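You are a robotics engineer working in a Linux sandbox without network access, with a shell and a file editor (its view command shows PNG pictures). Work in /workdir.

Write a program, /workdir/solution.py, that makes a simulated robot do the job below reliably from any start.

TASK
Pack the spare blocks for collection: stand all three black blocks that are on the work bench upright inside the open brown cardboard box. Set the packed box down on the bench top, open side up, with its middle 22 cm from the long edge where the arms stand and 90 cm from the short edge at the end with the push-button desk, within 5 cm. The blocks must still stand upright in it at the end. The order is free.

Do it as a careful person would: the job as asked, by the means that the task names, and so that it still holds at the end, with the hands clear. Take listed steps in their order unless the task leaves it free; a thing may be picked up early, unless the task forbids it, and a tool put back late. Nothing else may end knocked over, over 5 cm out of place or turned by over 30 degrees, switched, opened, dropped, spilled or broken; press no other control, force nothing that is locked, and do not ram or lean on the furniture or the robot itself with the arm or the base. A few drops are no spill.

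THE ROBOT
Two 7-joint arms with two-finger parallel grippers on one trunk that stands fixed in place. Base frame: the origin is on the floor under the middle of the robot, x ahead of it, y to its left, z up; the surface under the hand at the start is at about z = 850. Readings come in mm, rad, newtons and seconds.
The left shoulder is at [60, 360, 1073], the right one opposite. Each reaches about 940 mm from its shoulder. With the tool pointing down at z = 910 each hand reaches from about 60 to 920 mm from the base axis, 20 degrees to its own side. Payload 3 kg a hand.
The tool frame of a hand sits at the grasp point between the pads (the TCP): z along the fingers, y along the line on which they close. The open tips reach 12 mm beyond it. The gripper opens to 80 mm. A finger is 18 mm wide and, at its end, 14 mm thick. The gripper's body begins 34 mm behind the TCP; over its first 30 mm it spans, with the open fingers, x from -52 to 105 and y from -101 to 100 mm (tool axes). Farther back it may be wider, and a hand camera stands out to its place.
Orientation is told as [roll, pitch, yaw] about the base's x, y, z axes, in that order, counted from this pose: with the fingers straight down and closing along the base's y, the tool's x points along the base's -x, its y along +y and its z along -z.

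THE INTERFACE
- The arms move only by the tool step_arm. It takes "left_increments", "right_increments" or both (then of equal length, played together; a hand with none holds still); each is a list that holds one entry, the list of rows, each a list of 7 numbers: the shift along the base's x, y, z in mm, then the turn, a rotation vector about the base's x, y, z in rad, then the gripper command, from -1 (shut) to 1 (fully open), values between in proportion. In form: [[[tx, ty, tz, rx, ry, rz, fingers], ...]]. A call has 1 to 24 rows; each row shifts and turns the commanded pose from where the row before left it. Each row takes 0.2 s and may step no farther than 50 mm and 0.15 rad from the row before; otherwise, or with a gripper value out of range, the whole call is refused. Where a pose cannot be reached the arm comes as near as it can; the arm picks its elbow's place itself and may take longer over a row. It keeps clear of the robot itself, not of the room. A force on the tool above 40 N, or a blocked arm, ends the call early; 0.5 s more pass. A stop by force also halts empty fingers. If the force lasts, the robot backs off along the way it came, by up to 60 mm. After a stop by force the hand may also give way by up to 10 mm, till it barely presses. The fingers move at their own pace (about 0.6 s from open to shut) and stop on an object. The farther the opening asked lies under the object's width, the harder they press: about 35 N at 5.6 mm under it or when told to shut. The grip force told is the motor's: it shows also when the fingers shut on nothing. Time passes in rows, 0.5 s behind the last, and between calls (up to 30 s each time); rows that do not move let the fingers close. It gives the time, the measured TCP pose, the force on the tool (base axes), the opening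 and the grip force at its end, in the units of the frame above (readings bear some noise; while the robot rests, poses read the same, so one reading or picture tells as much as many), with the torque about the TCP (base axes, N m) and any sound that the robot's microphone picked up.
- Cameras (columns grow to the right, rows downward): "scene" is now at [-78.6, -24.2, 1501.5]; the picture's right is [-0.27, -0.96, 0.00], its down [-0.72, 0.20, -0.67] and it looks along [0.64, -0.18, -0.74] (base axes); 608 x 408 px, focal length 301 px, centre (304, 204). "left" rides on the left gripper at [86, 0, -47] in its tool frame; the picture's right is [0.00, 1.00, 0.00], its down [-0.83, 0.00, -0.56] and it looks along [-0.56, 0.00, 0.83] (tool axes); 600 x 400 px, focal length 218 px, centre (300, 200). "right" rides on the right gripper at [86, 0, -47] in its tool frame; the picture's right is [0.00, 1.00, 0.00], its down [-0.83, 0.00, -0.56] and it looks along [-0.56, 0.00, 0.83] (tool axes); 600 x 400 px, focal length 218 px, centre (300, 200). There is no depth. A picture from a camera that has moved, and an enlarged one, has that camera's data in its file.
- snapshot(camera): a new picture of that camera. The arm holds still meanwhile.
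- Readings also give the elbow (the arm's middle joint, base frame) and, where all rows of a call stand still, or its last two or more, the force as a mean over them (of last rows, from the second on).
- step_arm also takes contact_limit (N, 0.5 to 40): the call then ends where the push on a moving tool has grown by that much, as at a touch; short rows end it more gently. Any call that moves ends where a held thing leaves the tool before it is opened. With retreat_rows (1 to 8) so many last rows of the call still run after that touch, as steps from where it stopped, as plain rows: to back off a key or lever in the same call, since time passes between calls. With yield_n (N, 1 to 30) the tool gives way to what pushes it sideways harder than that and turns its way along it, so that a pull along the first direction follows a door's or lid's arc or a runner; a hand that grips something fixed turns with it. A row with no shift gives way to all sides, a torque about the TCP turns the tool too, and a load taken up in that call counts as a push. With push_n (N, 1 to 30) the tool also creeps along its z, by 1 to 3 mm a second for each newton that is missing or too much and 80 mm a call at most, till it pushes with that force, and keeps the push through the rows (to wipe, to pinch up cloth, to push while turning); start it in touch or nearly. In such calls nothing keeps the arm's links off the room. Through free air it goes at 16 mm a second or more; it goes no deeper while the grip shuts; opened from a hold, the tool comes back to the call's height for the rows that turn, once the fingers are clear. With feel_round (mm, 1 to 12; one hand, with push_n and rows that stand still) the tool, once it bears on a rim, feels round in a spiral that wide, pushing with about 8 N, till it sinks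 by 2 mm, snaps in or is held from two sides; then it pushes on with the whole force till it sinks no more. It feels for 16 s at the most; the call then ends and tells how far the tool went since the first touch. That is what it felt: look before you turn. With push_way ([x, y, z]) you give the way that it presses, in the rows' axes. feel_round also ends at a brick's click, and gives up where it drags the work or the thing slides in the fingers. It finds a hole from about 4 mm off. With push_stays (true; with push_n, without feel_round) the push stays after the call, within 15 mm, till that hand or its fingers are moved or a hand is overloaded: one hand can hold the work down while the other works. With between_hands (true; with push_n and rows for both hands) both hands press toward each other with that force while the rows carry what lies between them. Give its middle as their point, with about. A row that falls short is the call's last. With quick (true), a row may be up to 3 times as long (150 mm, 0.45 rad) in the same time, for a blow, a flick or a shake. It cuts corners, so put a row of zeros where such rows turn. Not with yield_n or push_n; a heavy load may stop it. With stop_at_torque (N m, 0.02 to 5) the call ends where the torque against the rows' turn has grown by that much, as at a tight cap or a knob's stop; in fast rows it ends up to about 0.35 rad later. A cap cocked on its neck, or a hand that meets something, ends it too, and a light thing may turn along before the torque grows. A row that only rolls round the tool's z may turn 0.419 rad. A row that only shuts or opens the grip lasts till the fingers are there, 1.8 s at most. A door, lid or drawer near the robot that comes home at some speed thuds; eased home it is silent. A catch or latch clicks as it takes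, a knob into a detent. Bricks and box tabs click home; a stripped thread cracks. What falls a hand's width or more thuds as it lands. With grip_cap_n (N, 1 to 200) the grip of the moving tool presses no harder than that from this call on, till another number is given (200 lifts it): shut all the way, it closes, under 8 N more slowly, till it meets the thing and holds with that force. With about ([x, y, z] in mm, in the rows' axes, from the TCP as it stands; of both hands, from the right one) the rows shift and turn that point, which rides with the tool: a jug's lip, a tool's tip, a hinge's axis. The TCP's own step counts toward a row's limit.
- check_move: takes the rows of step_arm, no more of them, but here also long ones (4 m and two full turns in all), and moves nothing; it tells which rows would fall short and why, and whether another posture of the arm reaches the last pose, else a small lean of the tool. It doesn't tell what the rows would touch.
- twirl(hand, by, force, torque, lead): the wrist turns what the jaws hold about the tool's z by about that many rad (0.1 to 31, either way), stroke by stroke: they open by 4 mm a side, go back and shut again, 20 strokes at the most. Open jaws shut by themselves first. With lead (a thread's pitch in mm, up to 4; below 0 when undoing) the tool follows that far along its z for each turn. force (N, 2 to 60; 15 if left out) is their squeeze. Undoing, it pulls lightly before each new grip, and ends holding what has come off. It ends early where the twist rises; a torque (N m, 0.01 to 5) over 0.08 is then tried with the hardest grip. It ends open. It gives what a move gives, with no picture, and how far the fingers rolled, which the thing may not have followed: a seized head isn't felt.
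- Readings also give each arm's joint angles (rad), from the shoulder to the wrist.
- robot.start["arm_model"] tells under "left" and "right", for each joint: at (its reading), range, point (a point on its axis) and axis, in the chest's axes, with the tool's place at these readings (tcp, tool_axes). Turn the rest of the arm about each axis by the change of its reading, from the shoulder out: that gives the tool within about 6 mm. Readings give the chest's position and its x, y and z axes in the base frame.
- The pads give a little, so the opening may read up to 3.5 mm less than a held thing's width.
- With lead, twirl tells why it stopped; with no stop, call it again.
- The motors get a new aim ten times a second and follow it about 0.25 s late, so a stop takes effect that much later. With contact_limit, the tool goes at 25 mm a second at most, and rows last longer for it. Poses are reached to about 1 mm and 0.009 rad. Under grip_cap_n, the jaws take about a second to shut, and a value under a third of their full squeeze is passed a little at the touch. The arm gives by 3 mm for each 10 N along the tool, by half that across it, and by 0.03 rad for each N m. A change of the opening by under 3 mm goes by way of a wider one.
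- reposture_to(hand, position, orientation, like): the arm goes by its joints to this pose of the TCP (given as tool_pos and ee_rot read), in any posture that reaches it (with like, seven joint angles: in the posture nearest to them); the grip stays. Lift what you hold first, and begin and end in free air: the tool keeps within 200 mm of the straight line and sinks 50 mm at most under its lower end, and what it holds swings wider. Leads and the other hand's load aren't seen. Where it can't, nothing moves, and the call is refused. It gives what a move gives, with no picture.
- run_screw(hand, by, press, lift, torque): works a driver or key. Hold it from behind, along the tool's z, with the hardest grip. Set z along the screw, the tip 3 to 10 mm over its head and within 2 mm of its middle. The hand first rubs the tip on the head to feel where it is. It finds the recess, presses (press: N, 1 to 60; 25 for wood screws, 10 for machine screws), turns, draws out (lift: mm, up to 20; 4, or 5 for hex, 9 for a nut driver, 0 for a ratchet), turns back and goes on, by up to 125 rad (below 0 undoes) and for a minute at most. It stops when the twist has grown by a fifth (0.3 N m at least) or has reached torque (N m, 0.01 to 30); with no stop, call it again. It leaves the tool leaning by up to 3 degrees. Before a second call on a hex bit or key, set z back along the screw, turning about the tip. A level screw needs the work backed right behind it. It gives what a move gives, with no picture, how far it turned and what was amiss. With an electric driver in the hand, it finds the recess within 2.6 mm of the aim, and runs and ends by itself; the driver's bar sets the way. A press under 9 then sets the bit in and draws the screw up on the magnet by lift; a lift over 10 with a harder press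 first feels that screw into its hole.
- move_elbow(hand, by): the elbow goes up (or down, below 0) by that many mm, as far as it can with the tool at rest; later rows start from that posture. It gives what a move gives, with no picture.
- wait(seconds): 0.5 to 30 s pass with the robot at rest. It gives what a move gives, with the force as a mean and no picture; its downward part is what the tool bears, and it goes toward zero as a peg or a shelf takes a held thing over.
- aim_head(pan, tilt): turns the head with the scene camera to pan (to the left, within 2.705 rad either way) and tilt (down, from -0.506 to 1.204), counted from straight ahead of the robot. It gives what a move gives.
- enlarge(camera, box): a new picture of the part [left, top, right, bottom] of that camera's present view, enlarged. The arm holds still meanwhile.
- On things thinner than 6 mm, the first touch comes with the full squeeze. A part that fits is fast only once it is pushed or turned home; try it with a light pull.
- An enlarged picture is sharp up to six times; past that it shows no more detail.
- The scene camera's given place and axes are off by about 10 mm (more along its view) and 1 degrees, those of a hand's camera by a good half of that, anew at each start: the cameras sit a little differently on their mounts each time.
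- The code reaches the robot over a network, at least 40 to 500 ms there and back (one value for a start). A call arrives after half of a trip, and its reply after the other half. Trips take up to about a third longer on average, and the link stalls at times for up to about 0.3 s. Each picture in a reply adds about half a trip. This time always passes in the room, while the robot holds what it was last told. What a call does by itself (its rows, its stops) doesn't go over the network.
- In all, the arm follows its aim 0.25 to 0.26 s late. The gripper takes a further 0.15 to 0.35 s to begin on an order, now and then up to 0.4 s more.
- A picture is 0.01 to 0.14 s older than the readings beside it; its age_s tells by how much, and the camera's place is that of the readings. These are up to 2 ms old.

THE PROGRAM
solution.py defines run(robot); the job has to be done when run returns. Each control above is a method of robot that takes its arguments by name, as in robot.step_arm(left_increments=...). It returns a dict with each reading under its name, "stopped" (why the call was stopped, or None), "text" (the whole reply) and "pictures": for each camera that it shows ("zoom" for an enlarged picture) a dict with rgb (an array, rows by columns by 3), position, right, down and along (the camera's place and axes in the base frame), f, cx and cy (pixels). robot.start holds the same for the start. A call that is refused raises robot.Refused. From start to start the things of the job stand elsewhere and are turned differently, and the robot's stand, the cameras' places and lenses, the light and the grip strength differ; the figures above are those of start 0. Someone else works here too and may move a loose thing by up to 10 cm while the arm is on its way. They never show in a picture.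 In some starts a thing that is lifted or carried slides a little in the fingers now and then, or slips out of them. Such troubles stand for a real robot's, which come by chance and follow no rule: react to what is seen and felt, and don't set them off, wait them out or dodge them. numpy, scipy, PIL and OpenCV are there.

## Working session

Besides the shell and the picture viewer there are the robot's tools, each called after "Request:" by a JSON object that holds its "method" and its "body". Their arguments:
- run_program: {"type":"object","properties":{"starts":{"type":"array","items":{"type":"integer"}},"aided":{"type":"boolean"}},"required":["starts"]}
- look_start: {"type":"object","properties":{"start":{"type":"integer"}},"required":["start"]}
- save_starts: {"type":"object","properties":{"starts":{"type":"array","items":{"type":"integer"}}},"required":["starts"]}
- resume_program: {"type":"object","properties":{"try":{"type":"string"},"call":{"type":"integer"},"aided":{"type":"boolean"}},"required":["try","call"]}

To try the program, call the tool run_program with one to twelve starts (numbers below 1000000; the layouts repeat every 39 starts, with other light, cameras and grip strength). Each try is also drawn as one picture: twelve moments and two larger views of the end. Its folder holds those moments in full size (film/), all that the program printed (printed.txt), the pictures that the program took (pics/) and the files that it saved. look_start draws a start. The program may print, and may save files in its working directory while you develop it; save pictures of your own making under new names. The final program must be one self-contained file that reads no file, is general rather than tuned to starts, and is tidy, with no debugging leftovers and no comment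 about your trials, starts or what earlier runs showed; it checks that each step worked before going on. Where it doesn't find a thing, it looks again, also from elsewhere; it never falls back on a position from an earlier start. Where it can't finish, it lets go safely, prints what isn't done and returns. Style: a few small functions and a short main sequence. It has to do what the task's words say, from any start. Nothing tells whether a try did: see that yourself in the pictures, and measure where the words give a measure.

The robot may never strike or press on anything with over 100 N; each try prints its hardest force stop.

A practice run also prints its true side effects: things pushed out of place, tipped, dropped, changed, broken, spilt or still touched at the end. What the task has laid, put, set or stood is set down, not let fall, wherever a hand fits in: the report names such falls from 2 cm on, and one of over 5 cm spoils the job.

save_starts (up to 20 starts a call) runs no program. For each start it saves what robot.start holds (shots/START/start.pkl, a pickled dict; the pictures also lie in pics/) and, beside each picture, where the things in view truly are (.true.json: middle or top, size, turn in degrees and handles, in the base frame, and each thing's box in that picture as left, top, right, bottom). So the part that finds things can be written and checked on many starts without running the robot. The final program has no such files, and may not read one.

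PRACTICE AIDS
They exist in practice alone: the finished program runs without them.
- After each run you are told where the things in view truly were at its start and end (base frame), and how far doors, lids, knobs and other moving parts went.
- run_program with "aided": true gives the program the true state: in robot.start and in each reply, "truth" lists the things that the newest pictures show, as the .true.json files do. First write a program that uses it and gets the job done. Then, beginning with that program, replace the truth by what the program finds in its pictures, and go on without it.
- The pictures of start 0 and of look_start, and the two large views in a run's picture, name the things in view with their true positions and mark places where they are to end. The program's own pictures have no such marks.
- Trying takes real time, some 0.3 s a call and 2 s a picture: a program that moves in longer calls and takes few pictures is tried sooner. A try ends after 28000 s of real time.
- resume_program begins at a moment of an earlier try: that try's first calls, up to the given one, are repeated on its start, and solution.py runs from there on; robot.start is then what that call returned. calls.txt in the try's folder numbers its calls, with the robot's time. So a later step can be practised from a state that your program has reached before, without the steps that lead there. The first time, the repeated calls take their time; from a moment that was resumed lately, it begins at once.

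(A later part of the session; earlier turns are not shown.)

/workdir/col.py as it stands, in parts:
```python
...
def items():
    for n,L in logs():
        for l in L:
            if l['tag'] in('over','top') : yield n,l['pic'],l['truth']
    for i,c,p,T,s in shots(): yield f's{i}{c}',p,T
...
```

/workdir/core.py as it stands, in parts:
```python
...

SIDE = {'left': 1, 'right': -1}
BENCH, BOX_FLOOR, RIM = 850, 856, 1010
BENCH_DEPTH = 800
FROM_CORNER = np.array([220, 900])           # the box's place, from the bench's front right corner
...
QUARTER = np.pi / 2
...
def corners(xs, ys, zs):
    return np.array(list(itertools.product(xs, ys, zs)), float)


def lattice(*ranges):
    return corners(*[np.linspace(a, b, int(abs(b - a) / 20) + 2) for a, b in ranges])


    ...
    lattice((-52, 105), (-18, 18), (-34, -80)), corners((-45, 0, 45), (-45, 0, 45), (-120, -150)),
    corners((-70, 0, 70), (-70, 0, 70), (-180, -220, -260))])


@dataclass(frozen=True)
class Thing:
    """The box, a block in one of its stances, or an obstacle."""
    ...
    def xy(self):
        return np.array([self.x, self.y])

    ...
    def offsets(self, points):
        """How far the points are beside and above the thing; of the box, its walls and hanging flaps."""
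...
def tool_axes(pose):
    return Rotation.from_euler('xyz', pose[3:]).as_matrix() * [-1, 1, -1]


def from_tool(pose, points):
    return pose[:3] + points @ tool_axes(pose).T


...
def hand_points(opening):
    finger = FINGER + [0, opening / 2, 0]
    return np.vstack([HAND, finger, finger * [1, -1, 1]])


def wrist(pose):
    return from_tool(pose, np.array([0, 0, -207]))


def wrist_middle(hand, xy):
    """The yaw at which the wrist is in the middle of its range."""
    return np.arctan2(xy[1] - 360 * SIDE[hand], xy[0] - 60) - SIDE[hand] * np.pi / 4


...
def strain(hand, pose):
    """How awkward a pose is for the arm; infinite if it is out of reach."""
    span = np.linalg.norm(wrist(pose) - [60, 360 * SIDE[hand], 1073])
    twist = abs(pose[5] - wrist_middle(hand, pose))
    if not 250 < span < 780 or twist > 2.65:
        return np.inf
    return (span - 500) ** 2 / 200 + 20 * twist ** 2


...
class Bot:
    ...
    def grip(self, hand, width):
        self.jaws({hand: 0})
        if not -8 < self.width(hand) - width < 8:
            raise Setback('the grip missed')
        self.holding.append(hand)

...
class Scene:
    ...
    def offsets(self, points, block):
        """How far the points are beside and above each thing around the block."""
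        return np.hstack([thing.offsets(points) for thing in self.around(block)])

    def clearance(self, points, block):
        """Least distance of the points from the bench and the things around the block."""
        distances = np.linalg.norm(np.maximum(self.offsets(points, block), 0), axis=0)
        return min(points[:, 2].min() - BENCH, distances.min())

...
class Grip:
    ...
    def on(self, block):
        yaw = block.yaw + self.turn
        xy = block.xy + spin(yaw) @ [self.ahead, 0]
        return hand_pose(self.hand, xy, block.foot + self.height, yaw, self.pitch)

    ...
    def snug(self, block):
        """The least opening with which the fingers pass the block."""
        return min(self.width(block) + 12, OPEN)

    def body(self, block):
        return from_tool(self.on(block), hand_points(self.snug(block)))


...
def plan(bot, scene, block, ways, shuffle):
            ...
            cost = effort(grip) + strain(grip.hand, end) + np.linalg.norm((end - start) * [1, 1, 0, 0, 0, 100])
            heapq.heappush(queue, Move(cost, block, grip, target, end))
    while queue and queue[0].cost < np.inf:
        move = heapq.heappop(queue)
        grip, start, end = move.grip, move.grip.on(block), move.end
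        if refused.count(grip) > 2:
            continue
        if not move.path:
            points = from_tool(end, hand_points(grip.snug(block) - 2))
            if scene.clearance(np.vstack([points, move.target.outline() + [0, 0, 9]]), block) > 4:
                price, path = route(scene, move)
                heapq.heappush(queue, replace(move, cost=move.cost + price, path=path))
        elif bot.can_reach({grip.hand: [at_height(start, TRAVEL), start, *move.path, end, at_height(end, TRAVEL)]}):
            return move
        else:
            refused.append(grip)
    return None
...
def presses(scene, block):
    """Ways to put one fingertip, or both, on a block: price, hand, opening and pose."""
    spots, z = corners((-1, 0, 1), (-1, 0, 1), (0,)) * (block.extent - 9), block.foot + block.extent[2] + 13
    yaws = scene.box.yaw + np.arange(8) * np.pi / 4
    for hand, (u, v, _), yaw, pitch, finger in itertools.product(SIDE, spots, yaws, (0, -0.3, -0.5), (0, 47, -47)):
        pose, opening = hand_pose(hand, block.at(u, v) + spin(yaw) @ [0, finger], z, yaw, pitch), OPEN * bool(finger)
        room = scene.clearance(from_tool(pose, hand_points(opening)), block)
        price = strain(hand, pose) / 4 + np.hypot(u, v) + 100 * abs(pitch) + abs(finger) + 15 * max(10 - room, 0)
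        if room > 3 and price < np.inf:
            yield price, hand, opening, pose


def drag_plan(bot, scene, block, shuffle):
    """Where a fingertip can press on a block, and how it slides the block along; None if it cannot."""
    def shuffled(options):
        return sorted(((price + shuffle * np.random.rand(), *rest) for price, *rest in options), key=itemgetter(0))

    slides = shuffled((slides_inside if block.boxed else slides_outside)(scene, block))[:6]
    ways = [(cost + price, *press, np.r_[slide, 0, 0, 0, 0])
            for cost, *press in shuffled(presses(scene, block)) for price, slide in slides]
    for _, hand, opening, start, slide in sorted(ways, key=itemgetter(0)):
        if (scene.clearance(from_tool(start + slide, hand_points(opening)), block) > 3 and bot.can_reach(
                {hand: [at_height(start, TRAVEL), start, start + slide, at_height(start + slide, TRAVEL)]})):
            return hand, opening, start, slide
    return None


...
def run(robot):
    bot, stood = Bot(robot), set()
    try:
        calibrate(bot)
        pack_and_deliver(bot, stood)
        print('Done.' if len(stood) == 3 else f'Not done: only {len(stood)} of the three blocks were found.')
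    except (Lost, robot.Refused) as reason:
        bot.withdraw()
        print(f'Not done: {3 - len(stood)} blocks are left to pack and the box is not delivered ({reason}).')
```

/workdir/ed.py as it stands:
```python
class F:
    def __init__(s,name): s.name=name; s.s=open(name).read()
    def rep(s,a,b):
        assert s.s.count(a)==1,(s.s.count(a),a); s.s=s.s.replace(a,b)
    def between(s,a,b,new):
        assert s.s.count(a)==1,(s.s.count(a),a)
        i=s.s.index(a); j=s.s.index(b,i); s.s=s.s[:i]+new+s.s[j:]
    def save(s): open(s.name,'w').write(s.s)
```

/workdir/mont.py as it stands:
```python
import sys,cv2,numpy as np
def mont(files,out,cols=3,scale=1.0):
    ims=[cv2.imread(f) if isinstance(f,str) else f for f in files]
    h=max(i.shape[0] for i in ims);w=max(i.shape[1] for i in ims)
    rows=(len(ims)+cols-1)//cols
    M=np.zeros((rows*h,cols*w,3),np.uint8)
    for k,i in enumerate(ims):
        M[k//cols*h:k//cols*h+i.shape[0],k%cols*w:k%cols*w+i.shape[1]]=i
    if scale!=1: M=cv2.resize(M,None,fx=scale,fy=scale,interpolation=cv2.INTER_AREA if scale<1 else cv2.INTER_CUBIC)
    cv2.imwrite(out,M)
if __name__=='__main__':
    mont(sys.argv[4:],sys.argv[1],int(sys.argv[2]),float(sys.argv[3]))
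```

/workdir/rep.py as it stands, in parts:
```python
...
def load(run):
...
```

```bash
cd /workdir && grep -n "forearm" runs/020_start6/printed.txt | cut -c1-250; grep -B3 -A3 "flat 711 -307" runs/*/printed.txt | cut -c1-220; cat > /tmp/fk.py <<'E'
import sys; sys.path.append('/workdir')
from rep import *
def fk(m,q):
    R=np.eye(3); t=np.zeros(3); out=[]
    for p,a,d in zip(m['point'],m['axis'],np.array(q)-m['at']):
        p=np.array(p)+[0,0,1073.2]; out.append((R@p+t,R@np.array(a)))
        r=Rotation.from_rotvec(np.array(a)*d).as_matrix(); t=t+R@(p-r@p); R=R@r
    return out
D=pickle.load(open('runs/048_start1042/joints.pkl','rb')); m=D['model']['right']
box=Thing('box',565,-45,QUARTER)
for j in D['joints']:
    p,q,e=j['right']
    if 968<j['t']<1300 and p[2]<930:
        f=fk(m,q); c,ax5=f[4]; ax6=f[5][1]; n=np.cross(ax5,ax6)
        ring=np.array([c+b*ax6+r*(np.cos(a)*ax5+np.sin(a)*n) for b,r in ((0,55),(60,55),(100,55),(115,50),(130,40)) for a in np.arange(16)*np.pi/8]).reshape(5,16,3)
        d=[np.linalg.norm(np.maximum(box.offsets(r),0),axis=0).min() for r in ring]
        print(round(j['t']),p,c,ax6.round(2),np.array(d),ring[:,:,2].min(axis=1))
E
python3 /tmp/fk.py
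```

```text
42:598s #103   at [(array([ 545.8, -340.2,  952.7,   -0. ,    0.8,    1.5]), 80.1)] stopped in row 4 (right hand): the arm was blocked (forearm on something outside); the com
64:981s #166   at [(array([ 504.3, -389.1,  962.6,    0. ,   -0.6,   -1.7]), 72.9)] stopped in row 14 (right hand): the arm was blocked (forearm on something outside); the co
runs/048_start1040/printed.txt-732s #126   LOWER True dz 15.3 width 72.2 [-0.4, -1.2, -3.8] stopped in row 1 (right hand): the force on the tool changed by as much as was asked; the commanded 
runs/048_start1040/printed.txt-Looking again: staged.
runs/048_start1040/printed.txt-772s #128   at [(array([ 714.8, -313.9, 1079.8,    0. ,   -0. ,   -1.6]), 79.8)] 
runs/048_start1040/printed.txt:797s #135 SURVEY <box 561 -50 90> [<upright 605 -84 179 in>, <upright 606 -14 184 in>, <flat 711 -307 269>] | box [0.9 0.3] 0.1; [ 1.  -1.9] 4; [2.6 1. ] -2; [-1.4 -2.3] -1 cpu 7.1
runs/048_start1040/printed.txt:797s #135   MOVE <flat 711 -307 269> [right a0 h22 t180 p0.35] -> <flat 472 -523 -90> lifts [32, 32, 32] lane 225 cpu 0.3
runs/048_start1040/printed.txt-828s #137   LOWER True dz 6.0 width 72.2 [-0.3, 0.4, -2.6] stopped in row 2 (right hand): the force on the tool changed by as much as was asked; the commanded 
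runs/048_start1040/printed.txt-855s #144 SURVEY <box 561 -50 90> [<flat 474 -522 271>, <upright 603 -84 -0 in>, <upright 606 -14 1 in>] | box [2.  0.2] 0.0; [ 2.4 -0.8] 1; [1.4 2.3] -1; [2.1 5.1] 0 cpu 7.2
runs/048_start1040/printed.txt-855s #144   MOVE <flat 474 -522 271> [right a25 h21 t0 p0.79] -> <upright 474 -522 361> lifts [0] lane 182 cpu 0.0
989 [ 763.  -316.1  917.3    0.     0.4    1.6] [ 677.6 -258.5 1117.8] [-0.2  0.9 -0.3] [91.8 40.  23.  23.4 29. ] [1066.8 1046.5 1032.9 1032.4 1036.6]
991 [ 762.1 -314.7  917.3    0.     0.4    1.5] [ 678.3 -257.5 1118. ] [-0.2  0.9 -0.3] [91.2 39.8 23.2 23.4 28.9] [1067.1 1046.7 1033.1 1032.7 1036.9]
993 [ 768.2 -312.5  888.2   -0.     0.3    1.5] [ 680.  -258.9 1087.2] [-0.2  0.9 -0.3] [77.1 17.9  3.7  1.9  1. ] [1035.7 1015.7 1002.4 1002.1 1006.4]
996 [ 768.1 -312.9  920.2   -0.     0.3    1.5] [ 680.1 -257.4 1119.8] [-0.2  0.9 -0.3] [92.2 41.4 25.3 25.2 30.5] [1068.8 1048.7 1035.3 1034.9 1039.1]
1045 [ 764.7 -315.8  898.3    0.     0.     0.8] [ 677.8 -307.2 1105.6] [ 0.1  1.  -0. ] [111.6  60.4  41.8  46.4  56.1] [1051.3 1051.1 1050.9 1055.8 1065.6]
1047 [ 765.  -315.8  898.3   -0.     0.     0.8] [ 677.7 -308.1 1105.1] [ 0.1  1.  -0. ] [112.1  60.7  41.5  46.1  55.8] [1050.9 1050.7 1050.6 1055.5 1065.3]
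1052 [ 666.1 -315.   898.1   -0.     0.     0.8] [ 578.  -309.2 1105.2] [ 0.1  1.  -0. ] [113.6  61.3  40.5  45.   57.1] [1050.2 1050.1 1050.  1055.  1064.9]
1055 [ 665.1 -315.8  928.1   -0.     0.     0.8] [ 576.7 -311.9 1135.1] [ 0.1  1.  -0. ] [129.7  85.5  70.5  74.8  85.7] [1080.2 1080.  1079.9 1084.8 1094.8]
1096 [ 666.  -312.   918.9    0.     0.3    1.6] [ 584.1 -268.  1123.5] [-0.3  0.9 -0.3] [98.3 49.9 29.4 32.6 45.8] [1071.4 1052.2 1039.4 1039.3 1044. ]
1097 [ 665.  -311.7  918.9    0.     0.3    1.6] [ 583.2 -267.3 1124.5] [-0.3  0.9 -0.3] [98.4 50.6 30.4 33.8 47. ] [1072.4 1053.2 1040.4 1040.3 1045. ]
1100 [ 667.5 -309.3  885.3   -0.     0.3    1.5] [ 582.2 -268.6 1089.6] [-0.3  0.9 -0.3] [76.7 23.8  0.   7.5 25.4] [1037.7 1018.8 1006.2 1006.2 1010.9]
1103 [ 667.  -310.2  918.2   -0.     0.3    1.6] [ 582.5 -268.  1122.2] [-0.3  0.9 -0.3] [97.3 48.7 28.3 31.5 44.8] [1070.1 1051.  1038.3 1038.2 1042.9]
1142 [ 662.6 -314.5  917.8   -0.     0.4    1.6] [ 580.5 -270.7 1122.7] [-0.3  0.9 -0.3] [99.9 50.3 28.1 29.7 41.9] [1070.8 1051.2 1038.1 1037.9 1042.5]
1144 [ 663.2 -313.5  917.6   -0.     0.4    1.5] [ 581.5 -269.2 1122.8] [-0.3  0.9 -0.3] [98.8 49.7 28.3 30.5 43.2] [1070.9 1051.4 1038.3 1038.2 1042.8]
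1146 [ 667.9 -312.6  885.    -0.     0.3    1.5] [ 583.  -271.1 1088.7] [-0.3  0.9 -0.3] [78.3 24.4  0.   3.4 21.3] [1037.  1017.6 1004.8 1004.6 1009.2]
1149 [ 666.1 -312.6  918.    -0.     0.3    1.5] [ 581.2 -270.2 1122.4] [-0.3  0.9 -0.3] [99.1 49.8 28.  29.9 42.3] [1070.4 1051.  1038.  1037.9 1042.5]
1202 [ 663.4 -309.9  898.1    0.     0.     1.6] [ 575.9 -310.8 1105.4] [-0.  1. -0.] [115.3  62.7  41.   45.2  56.9] [1050.5 1050.3 1050.3 1055.2 1065.2]
1204 [ 663.4 -309.9  898.1    0.     0.     1.6] [ 575.6 -310.4 1105.1] [-0.  1. -0.] [114.7  62.1  40.8  45.1  56.9] [1050.1 1050.1 1050.1 1055.1 1065. ]
1208 [ 578.3 -358.9  898.3   -0.     0.     1.6] [ 490.1 -354.9 1105.5] [0.1 1.  0. ] [157.  100.4  66.   58.9  60.1] [1051.2 1051.2 1051.2 1056.2 1066.1]
1212 [ 576.3 -359.8  929.2   -0.     0.     1.6] [ 487.9 -356.8 1135.7] [ 0.  1. -0.] [169.3 117.5  88.9  85.2  89. ] [1080.9 1080.9 1080.9 1085.8 1095.8]
1253 [ 581.2 -356.6  919.5    0.     0.     1.6] [ 493.1 -355.6 1127. ] [ 0.  1. -0.] [164.8 111.6  81.5  77.   80.4] [1072.3 1072.3 1072.3 1077.3 1087.2]
1254 [ 582.7 -358.8  918.5   -0.     0.     1.6] [ 494.7 -356.8 1125.5] [0. 1. 0.] [165.3 111.7  81.2  76.4  79.4] [1070.8 1070.8 1070.8 1075.8 1085.8]
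1257 [ 581.7 -359.6  872.3   -0.     0.     1.6] [ 493.2 -357.2 1079.3] [ 0.  1. -0.] [154.6  95.2  56.1  44.   38.6] [1025.1 1025.1 1025.1 1030.  1039.9]
1261 [ 523.9 -520.   905.1    0.    -0.     1.6] [ 441.7 -488.8 1112.2] [0.4 0.9 0. ] [282.8 226.5 190.2 179.2 171.1] [1058.1 1058.2 1058.2 1063.2 1073.1]
1262 [ 524.3 -519.8  898.     0.    -0.     1.6] [ 441.9 -488.4 1105.4] [0.4 0.9 0. ] [280.6 224.  187.5 176.5 168.1] [1051.4 1051.5 1051.5 1056.4 1066.3]
1264 [ 523.6 -520.5  872.5    0.    -0.     1.6] [ 442.2 -486.6 1079.8] [0.4 0.9 0. ] [273.2 215.8 178.4 167.  158.3] [1025.4 1025.5 1025.6 1030.6 1040.5]
1268 [ 523.  -520.8  909.    -0.    -0.     1.6] [ 440.3 -489.8 1116.3] [0.4 0.9 0. ] [284.7 228.6 192.4 181.5 173.6] [1062.1 1062.2 1062.3 1067.3 1077.2]
```

```bash
cd /workdir && cp core.py core_v7.py && OMP_NUM_THREADS=1 python3 simplan.py $(seq 0 25) > /tmp/sp_old.txt 2>&1; cat > /tmp/e1.py <<'E'
import sys; sys.path.append('/workdir')
from ed import F
f=F('/workdir/core.py')
f.rep("""    corners((-70, 0, 70), (-70, 0, 70), (-180, -220, -260))])
""","""    corners((-70, 0, 70), (-70, 0, 70), (-180, -220, -260))])
FOREARM = lattice((-120, -55), (-50, 115), (52, 52))         # its underside: ahead of, left of and below the wrist
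""")
f.rep('''def wrist_middle(hand, xy):
    """The yaw at which the wrist is in the middle of its range."""
    return np.arctan2(xy[1] - 360 * SIDE[hand], xy[0] - 60) - SIDE[hand] * np.pi / 4
''','''def arm_points(hand, pose, opening):
    """Points on the hand and on the end of the forearm, in the base frame."""
    below = tool_axes(pose)[:, 2]
    left = np.cross(wrist(pose) - SHOULDER[hand], below)
    left /= np.linalg.norm(left)
    forearm = wrist(pose) + FOREARM @ [np.cross(below, left), left, below]
    return np.vstack([from_tool(pose, hand_points(opening)), forearm])


def wrist_middle(hand, xy):
    """The yaw at which the wrist is in the middle of its range."""
    x, y = xy[:2] - SHOULDER[hand][:2]
    return np.arctan2(y, x) - SIDE[hand] * np.pi / 4
''')
f.rep("""SIDE = {'left': 1, 'right': -1}
""","""SIDE = {'left': 1, 'right': -1}
SHOULDER = {hand: np.array([60, 360 * side, 1073]) for hand, side in SIDE.items()}
""")
f.rep("np.linalg.norm(wrist(pose) - [60, 360 * SIDE[hand], 1073])","np.linalg.norm(wrist(pose) - SHOULDER[hand])")
f.rep("return from_tool(self.on(block), hand_points(self.snug(block)))","return arm_points(self.hand, self.on(block), self.snug(block))")
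f.rep("points = from_tool(end, hand_points(grip.snug(block) - 2))","points = arm_points(grip.hand, end, grip.snug(block) - 2)")
f.rep("room = scene.clearance(from_tool(pose, hand_points(opening)), block)","room = scene.clearance(arm_points(hand, pose, opening), block)")
f.rep("scene.clearance(from_tool(start + slide, hand_points(opening)), block)","scene.clearance(arm_points(hand, start + slide, opening), block)")
f.rep("""print(f'Not done: {3 - len(stood)} blocks are left to pack and the box is not delivered ({reason}).')""",
"""print(f'Not done: the box is not delivered, with {len(stood)} of the three blocks packed ({reason}).')""")
f.save()
E
python3 /tmp/e1.py && awk 'length>118' core.py; OMP_NUM_THREADS=1 python3 simplan.py $(seq 0 25) > /tmp/sp_new.txt 2>&1; diff <(sed 's/ [0-9.]*s//g' /tmp/sp_old.txt) <(sed 's/ [0-9.]*s//g' /tmp/sp_new.txt); tail -3 /tmp/sp_new.txt; tail -5 fz2.txt
```

```text
23: park[ 86,538]>[180,425][20]L180 9.2s park[ 63,760]>[150,600][20]L150P 0.6s park[137,903]>[ 180,1230][20]L180W 0.3s BOX pack pack pack
24: park[ 121,1089]>[ 180,1370][20]L180 7.2s park[ 79,997]>[ 180,1230][20]L180 1.2s park[ 38,763]>[150,565][20]L150 1.0s BOX pack pack pack
25: park[ 67,707]>[150,495][20]L150 1.1s park[248,915]>[ 180,1265][20, 20, 20]L225PW 0.4s BOX pack pack pack
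146 True 17 slips 5 drags 1 11s
147 True 18 slips 8 drags 0 13s
148 True 21 slips 9 drags 0 10s
149 True 11 slips 3 drags 0 6s
150 True 6 slips 0 drags 0 12s
```

```bash
cd /workdir && (OMP_NUM_THREADS=1 timeout 560 python3 fuzz.py 0 60 > /tmp/fa.txt 2>&1 & OMP_NUM_THREADS=1 timeout 560 python3 fuzz.py 100 160 > /tmp/fb.txt 2>&1; wait); grep -hc True /tmp/fa.txt /tmp/fb.txt; grep -h False /tmp/fa.txt /tmp/fb.txt; cat /tmp/fa.txt /tmp/fb.txt | awk '/^[0-9]/{n++; s+=$3; d+=$7} END{print n, s/n, d/n}'; grep -h STUCK /tmp/fa.txt /tmp/fb.txt | head; cat fz1.txt fz2.txt | awk '/^[0-9]/{n++; s+=$3; d+=$7} END{print n, s/n, d/n}'; grep -h False fz1.txt fz2.txt
```

```text
51
34
104 False 22 slips 6 drags 8 21s
112 False 11 slips 1 drags 8 20s
87 13.1034 0.517241
111 13.3694 0.657658
104 False 22 slips 6 drags 8 10s
112 False 11 slips 1 drags 8 10s
132 False 27 slips 11 drags 8 28s
137 False 22 slips 5 drags 8 7s
```

```bash
cd /workdir && grep -A26 "^104 False" /tmp/fb.txt | cut -c1-200; grep -A13 "^112 False" /tmp/fb.txt | cut -c1-200; cp core.py solution.py
```

```text
104 False 22 slips 6 drags 8 21s
    slip<upright 449 -198 -97>><on edge 378 -290 34>
    <on edge 378 -290 34>><on edge 470 -560 -90>
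    <upright 484 33 45>><upright 440 280 0>
    BOX
    slip<upright 586 299 50>><upright 573 -82 43 in>
    <upright 573 -82 43 in>><upright 604 -91 0 in>
    slip<upright 435 276 1>><flat 411 293 100>
    <on edge 473 -561 -91>><upright 473 -561 -91>
    slip<upright 478 -565 -88>><flat 455 -318 166>
    <flat 411 293 100>><flat 470 420 90>
    <flat 469 423 92>><upright 469 423 182>
    slip<upright 469 425 182>><upright 518 -114 285 in>
    slip<upright 605 -94 -2 in>><flat 591 -115 112 in>
    drag<upright 518 -114 285 in>><upright 523 -108 285 in>
    drag<upright 523 -108 285 in>><upright 523 -108 285 in>
    drag<upright 523 -108 285 in>><upright 525 -104 285 in>
    drag<upright 525 -104 285 in>><upright 525 -104 285 in>
    drag<upright 525 -104 285 in>><upright 525 -104 285 in>
    drag<upright 525 -104 285 in>><upright 525 -104 285 in>
    drag<upright 525 -104 285 in>><upright 525 -104 285 in>
    drag<upright 525 -104 285 in>><upright 525 -104 285 in>
    END <box 560 -55 90> [<flat 455 -318 166>, <flat 591 -115 112 in>, <upright 525 -104 285 in>]
105 True 17 slips 5 drags 0 25s
106 True 9 slips 1 drags 1 16s
107 True 14 slips 4 drags 0 21s
108 True 12 slips 4 drags 1 8s
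112 False 11 slips 1 drags 8 20s
    <upright 346 9 34>><upright 470 280 0>
    slip<upright 427 -202 -26>><flat 385 -334 277>
    drag<flat 385 -334 277>><flat 385 -334 277>
    drag<flat 385 -334 277>><flat 385 -334 277>
    drag<flat 385 -334 277>><flat 385 -334 277>
    drag<flat 385 -334 277>><flat 385 -334 277>
    drag<flat 385 -334 277>><flat 385 -334 277>
    drag<flat 385 -334 277>><flat 385 -334 277>
    drag<flat 385 -334 277>><flat 385 -334 277>
    drag<flat 385 -334 277>><flat 360 -377 277>
    END <box 691 -58 117> [<upright 463 -354 177>, <upright 473 279 7>, <flat 360 -377 277>]
113 True 25 slips 8 drags 2 19s
114 True 14 slips 4 drags 0 6s
```

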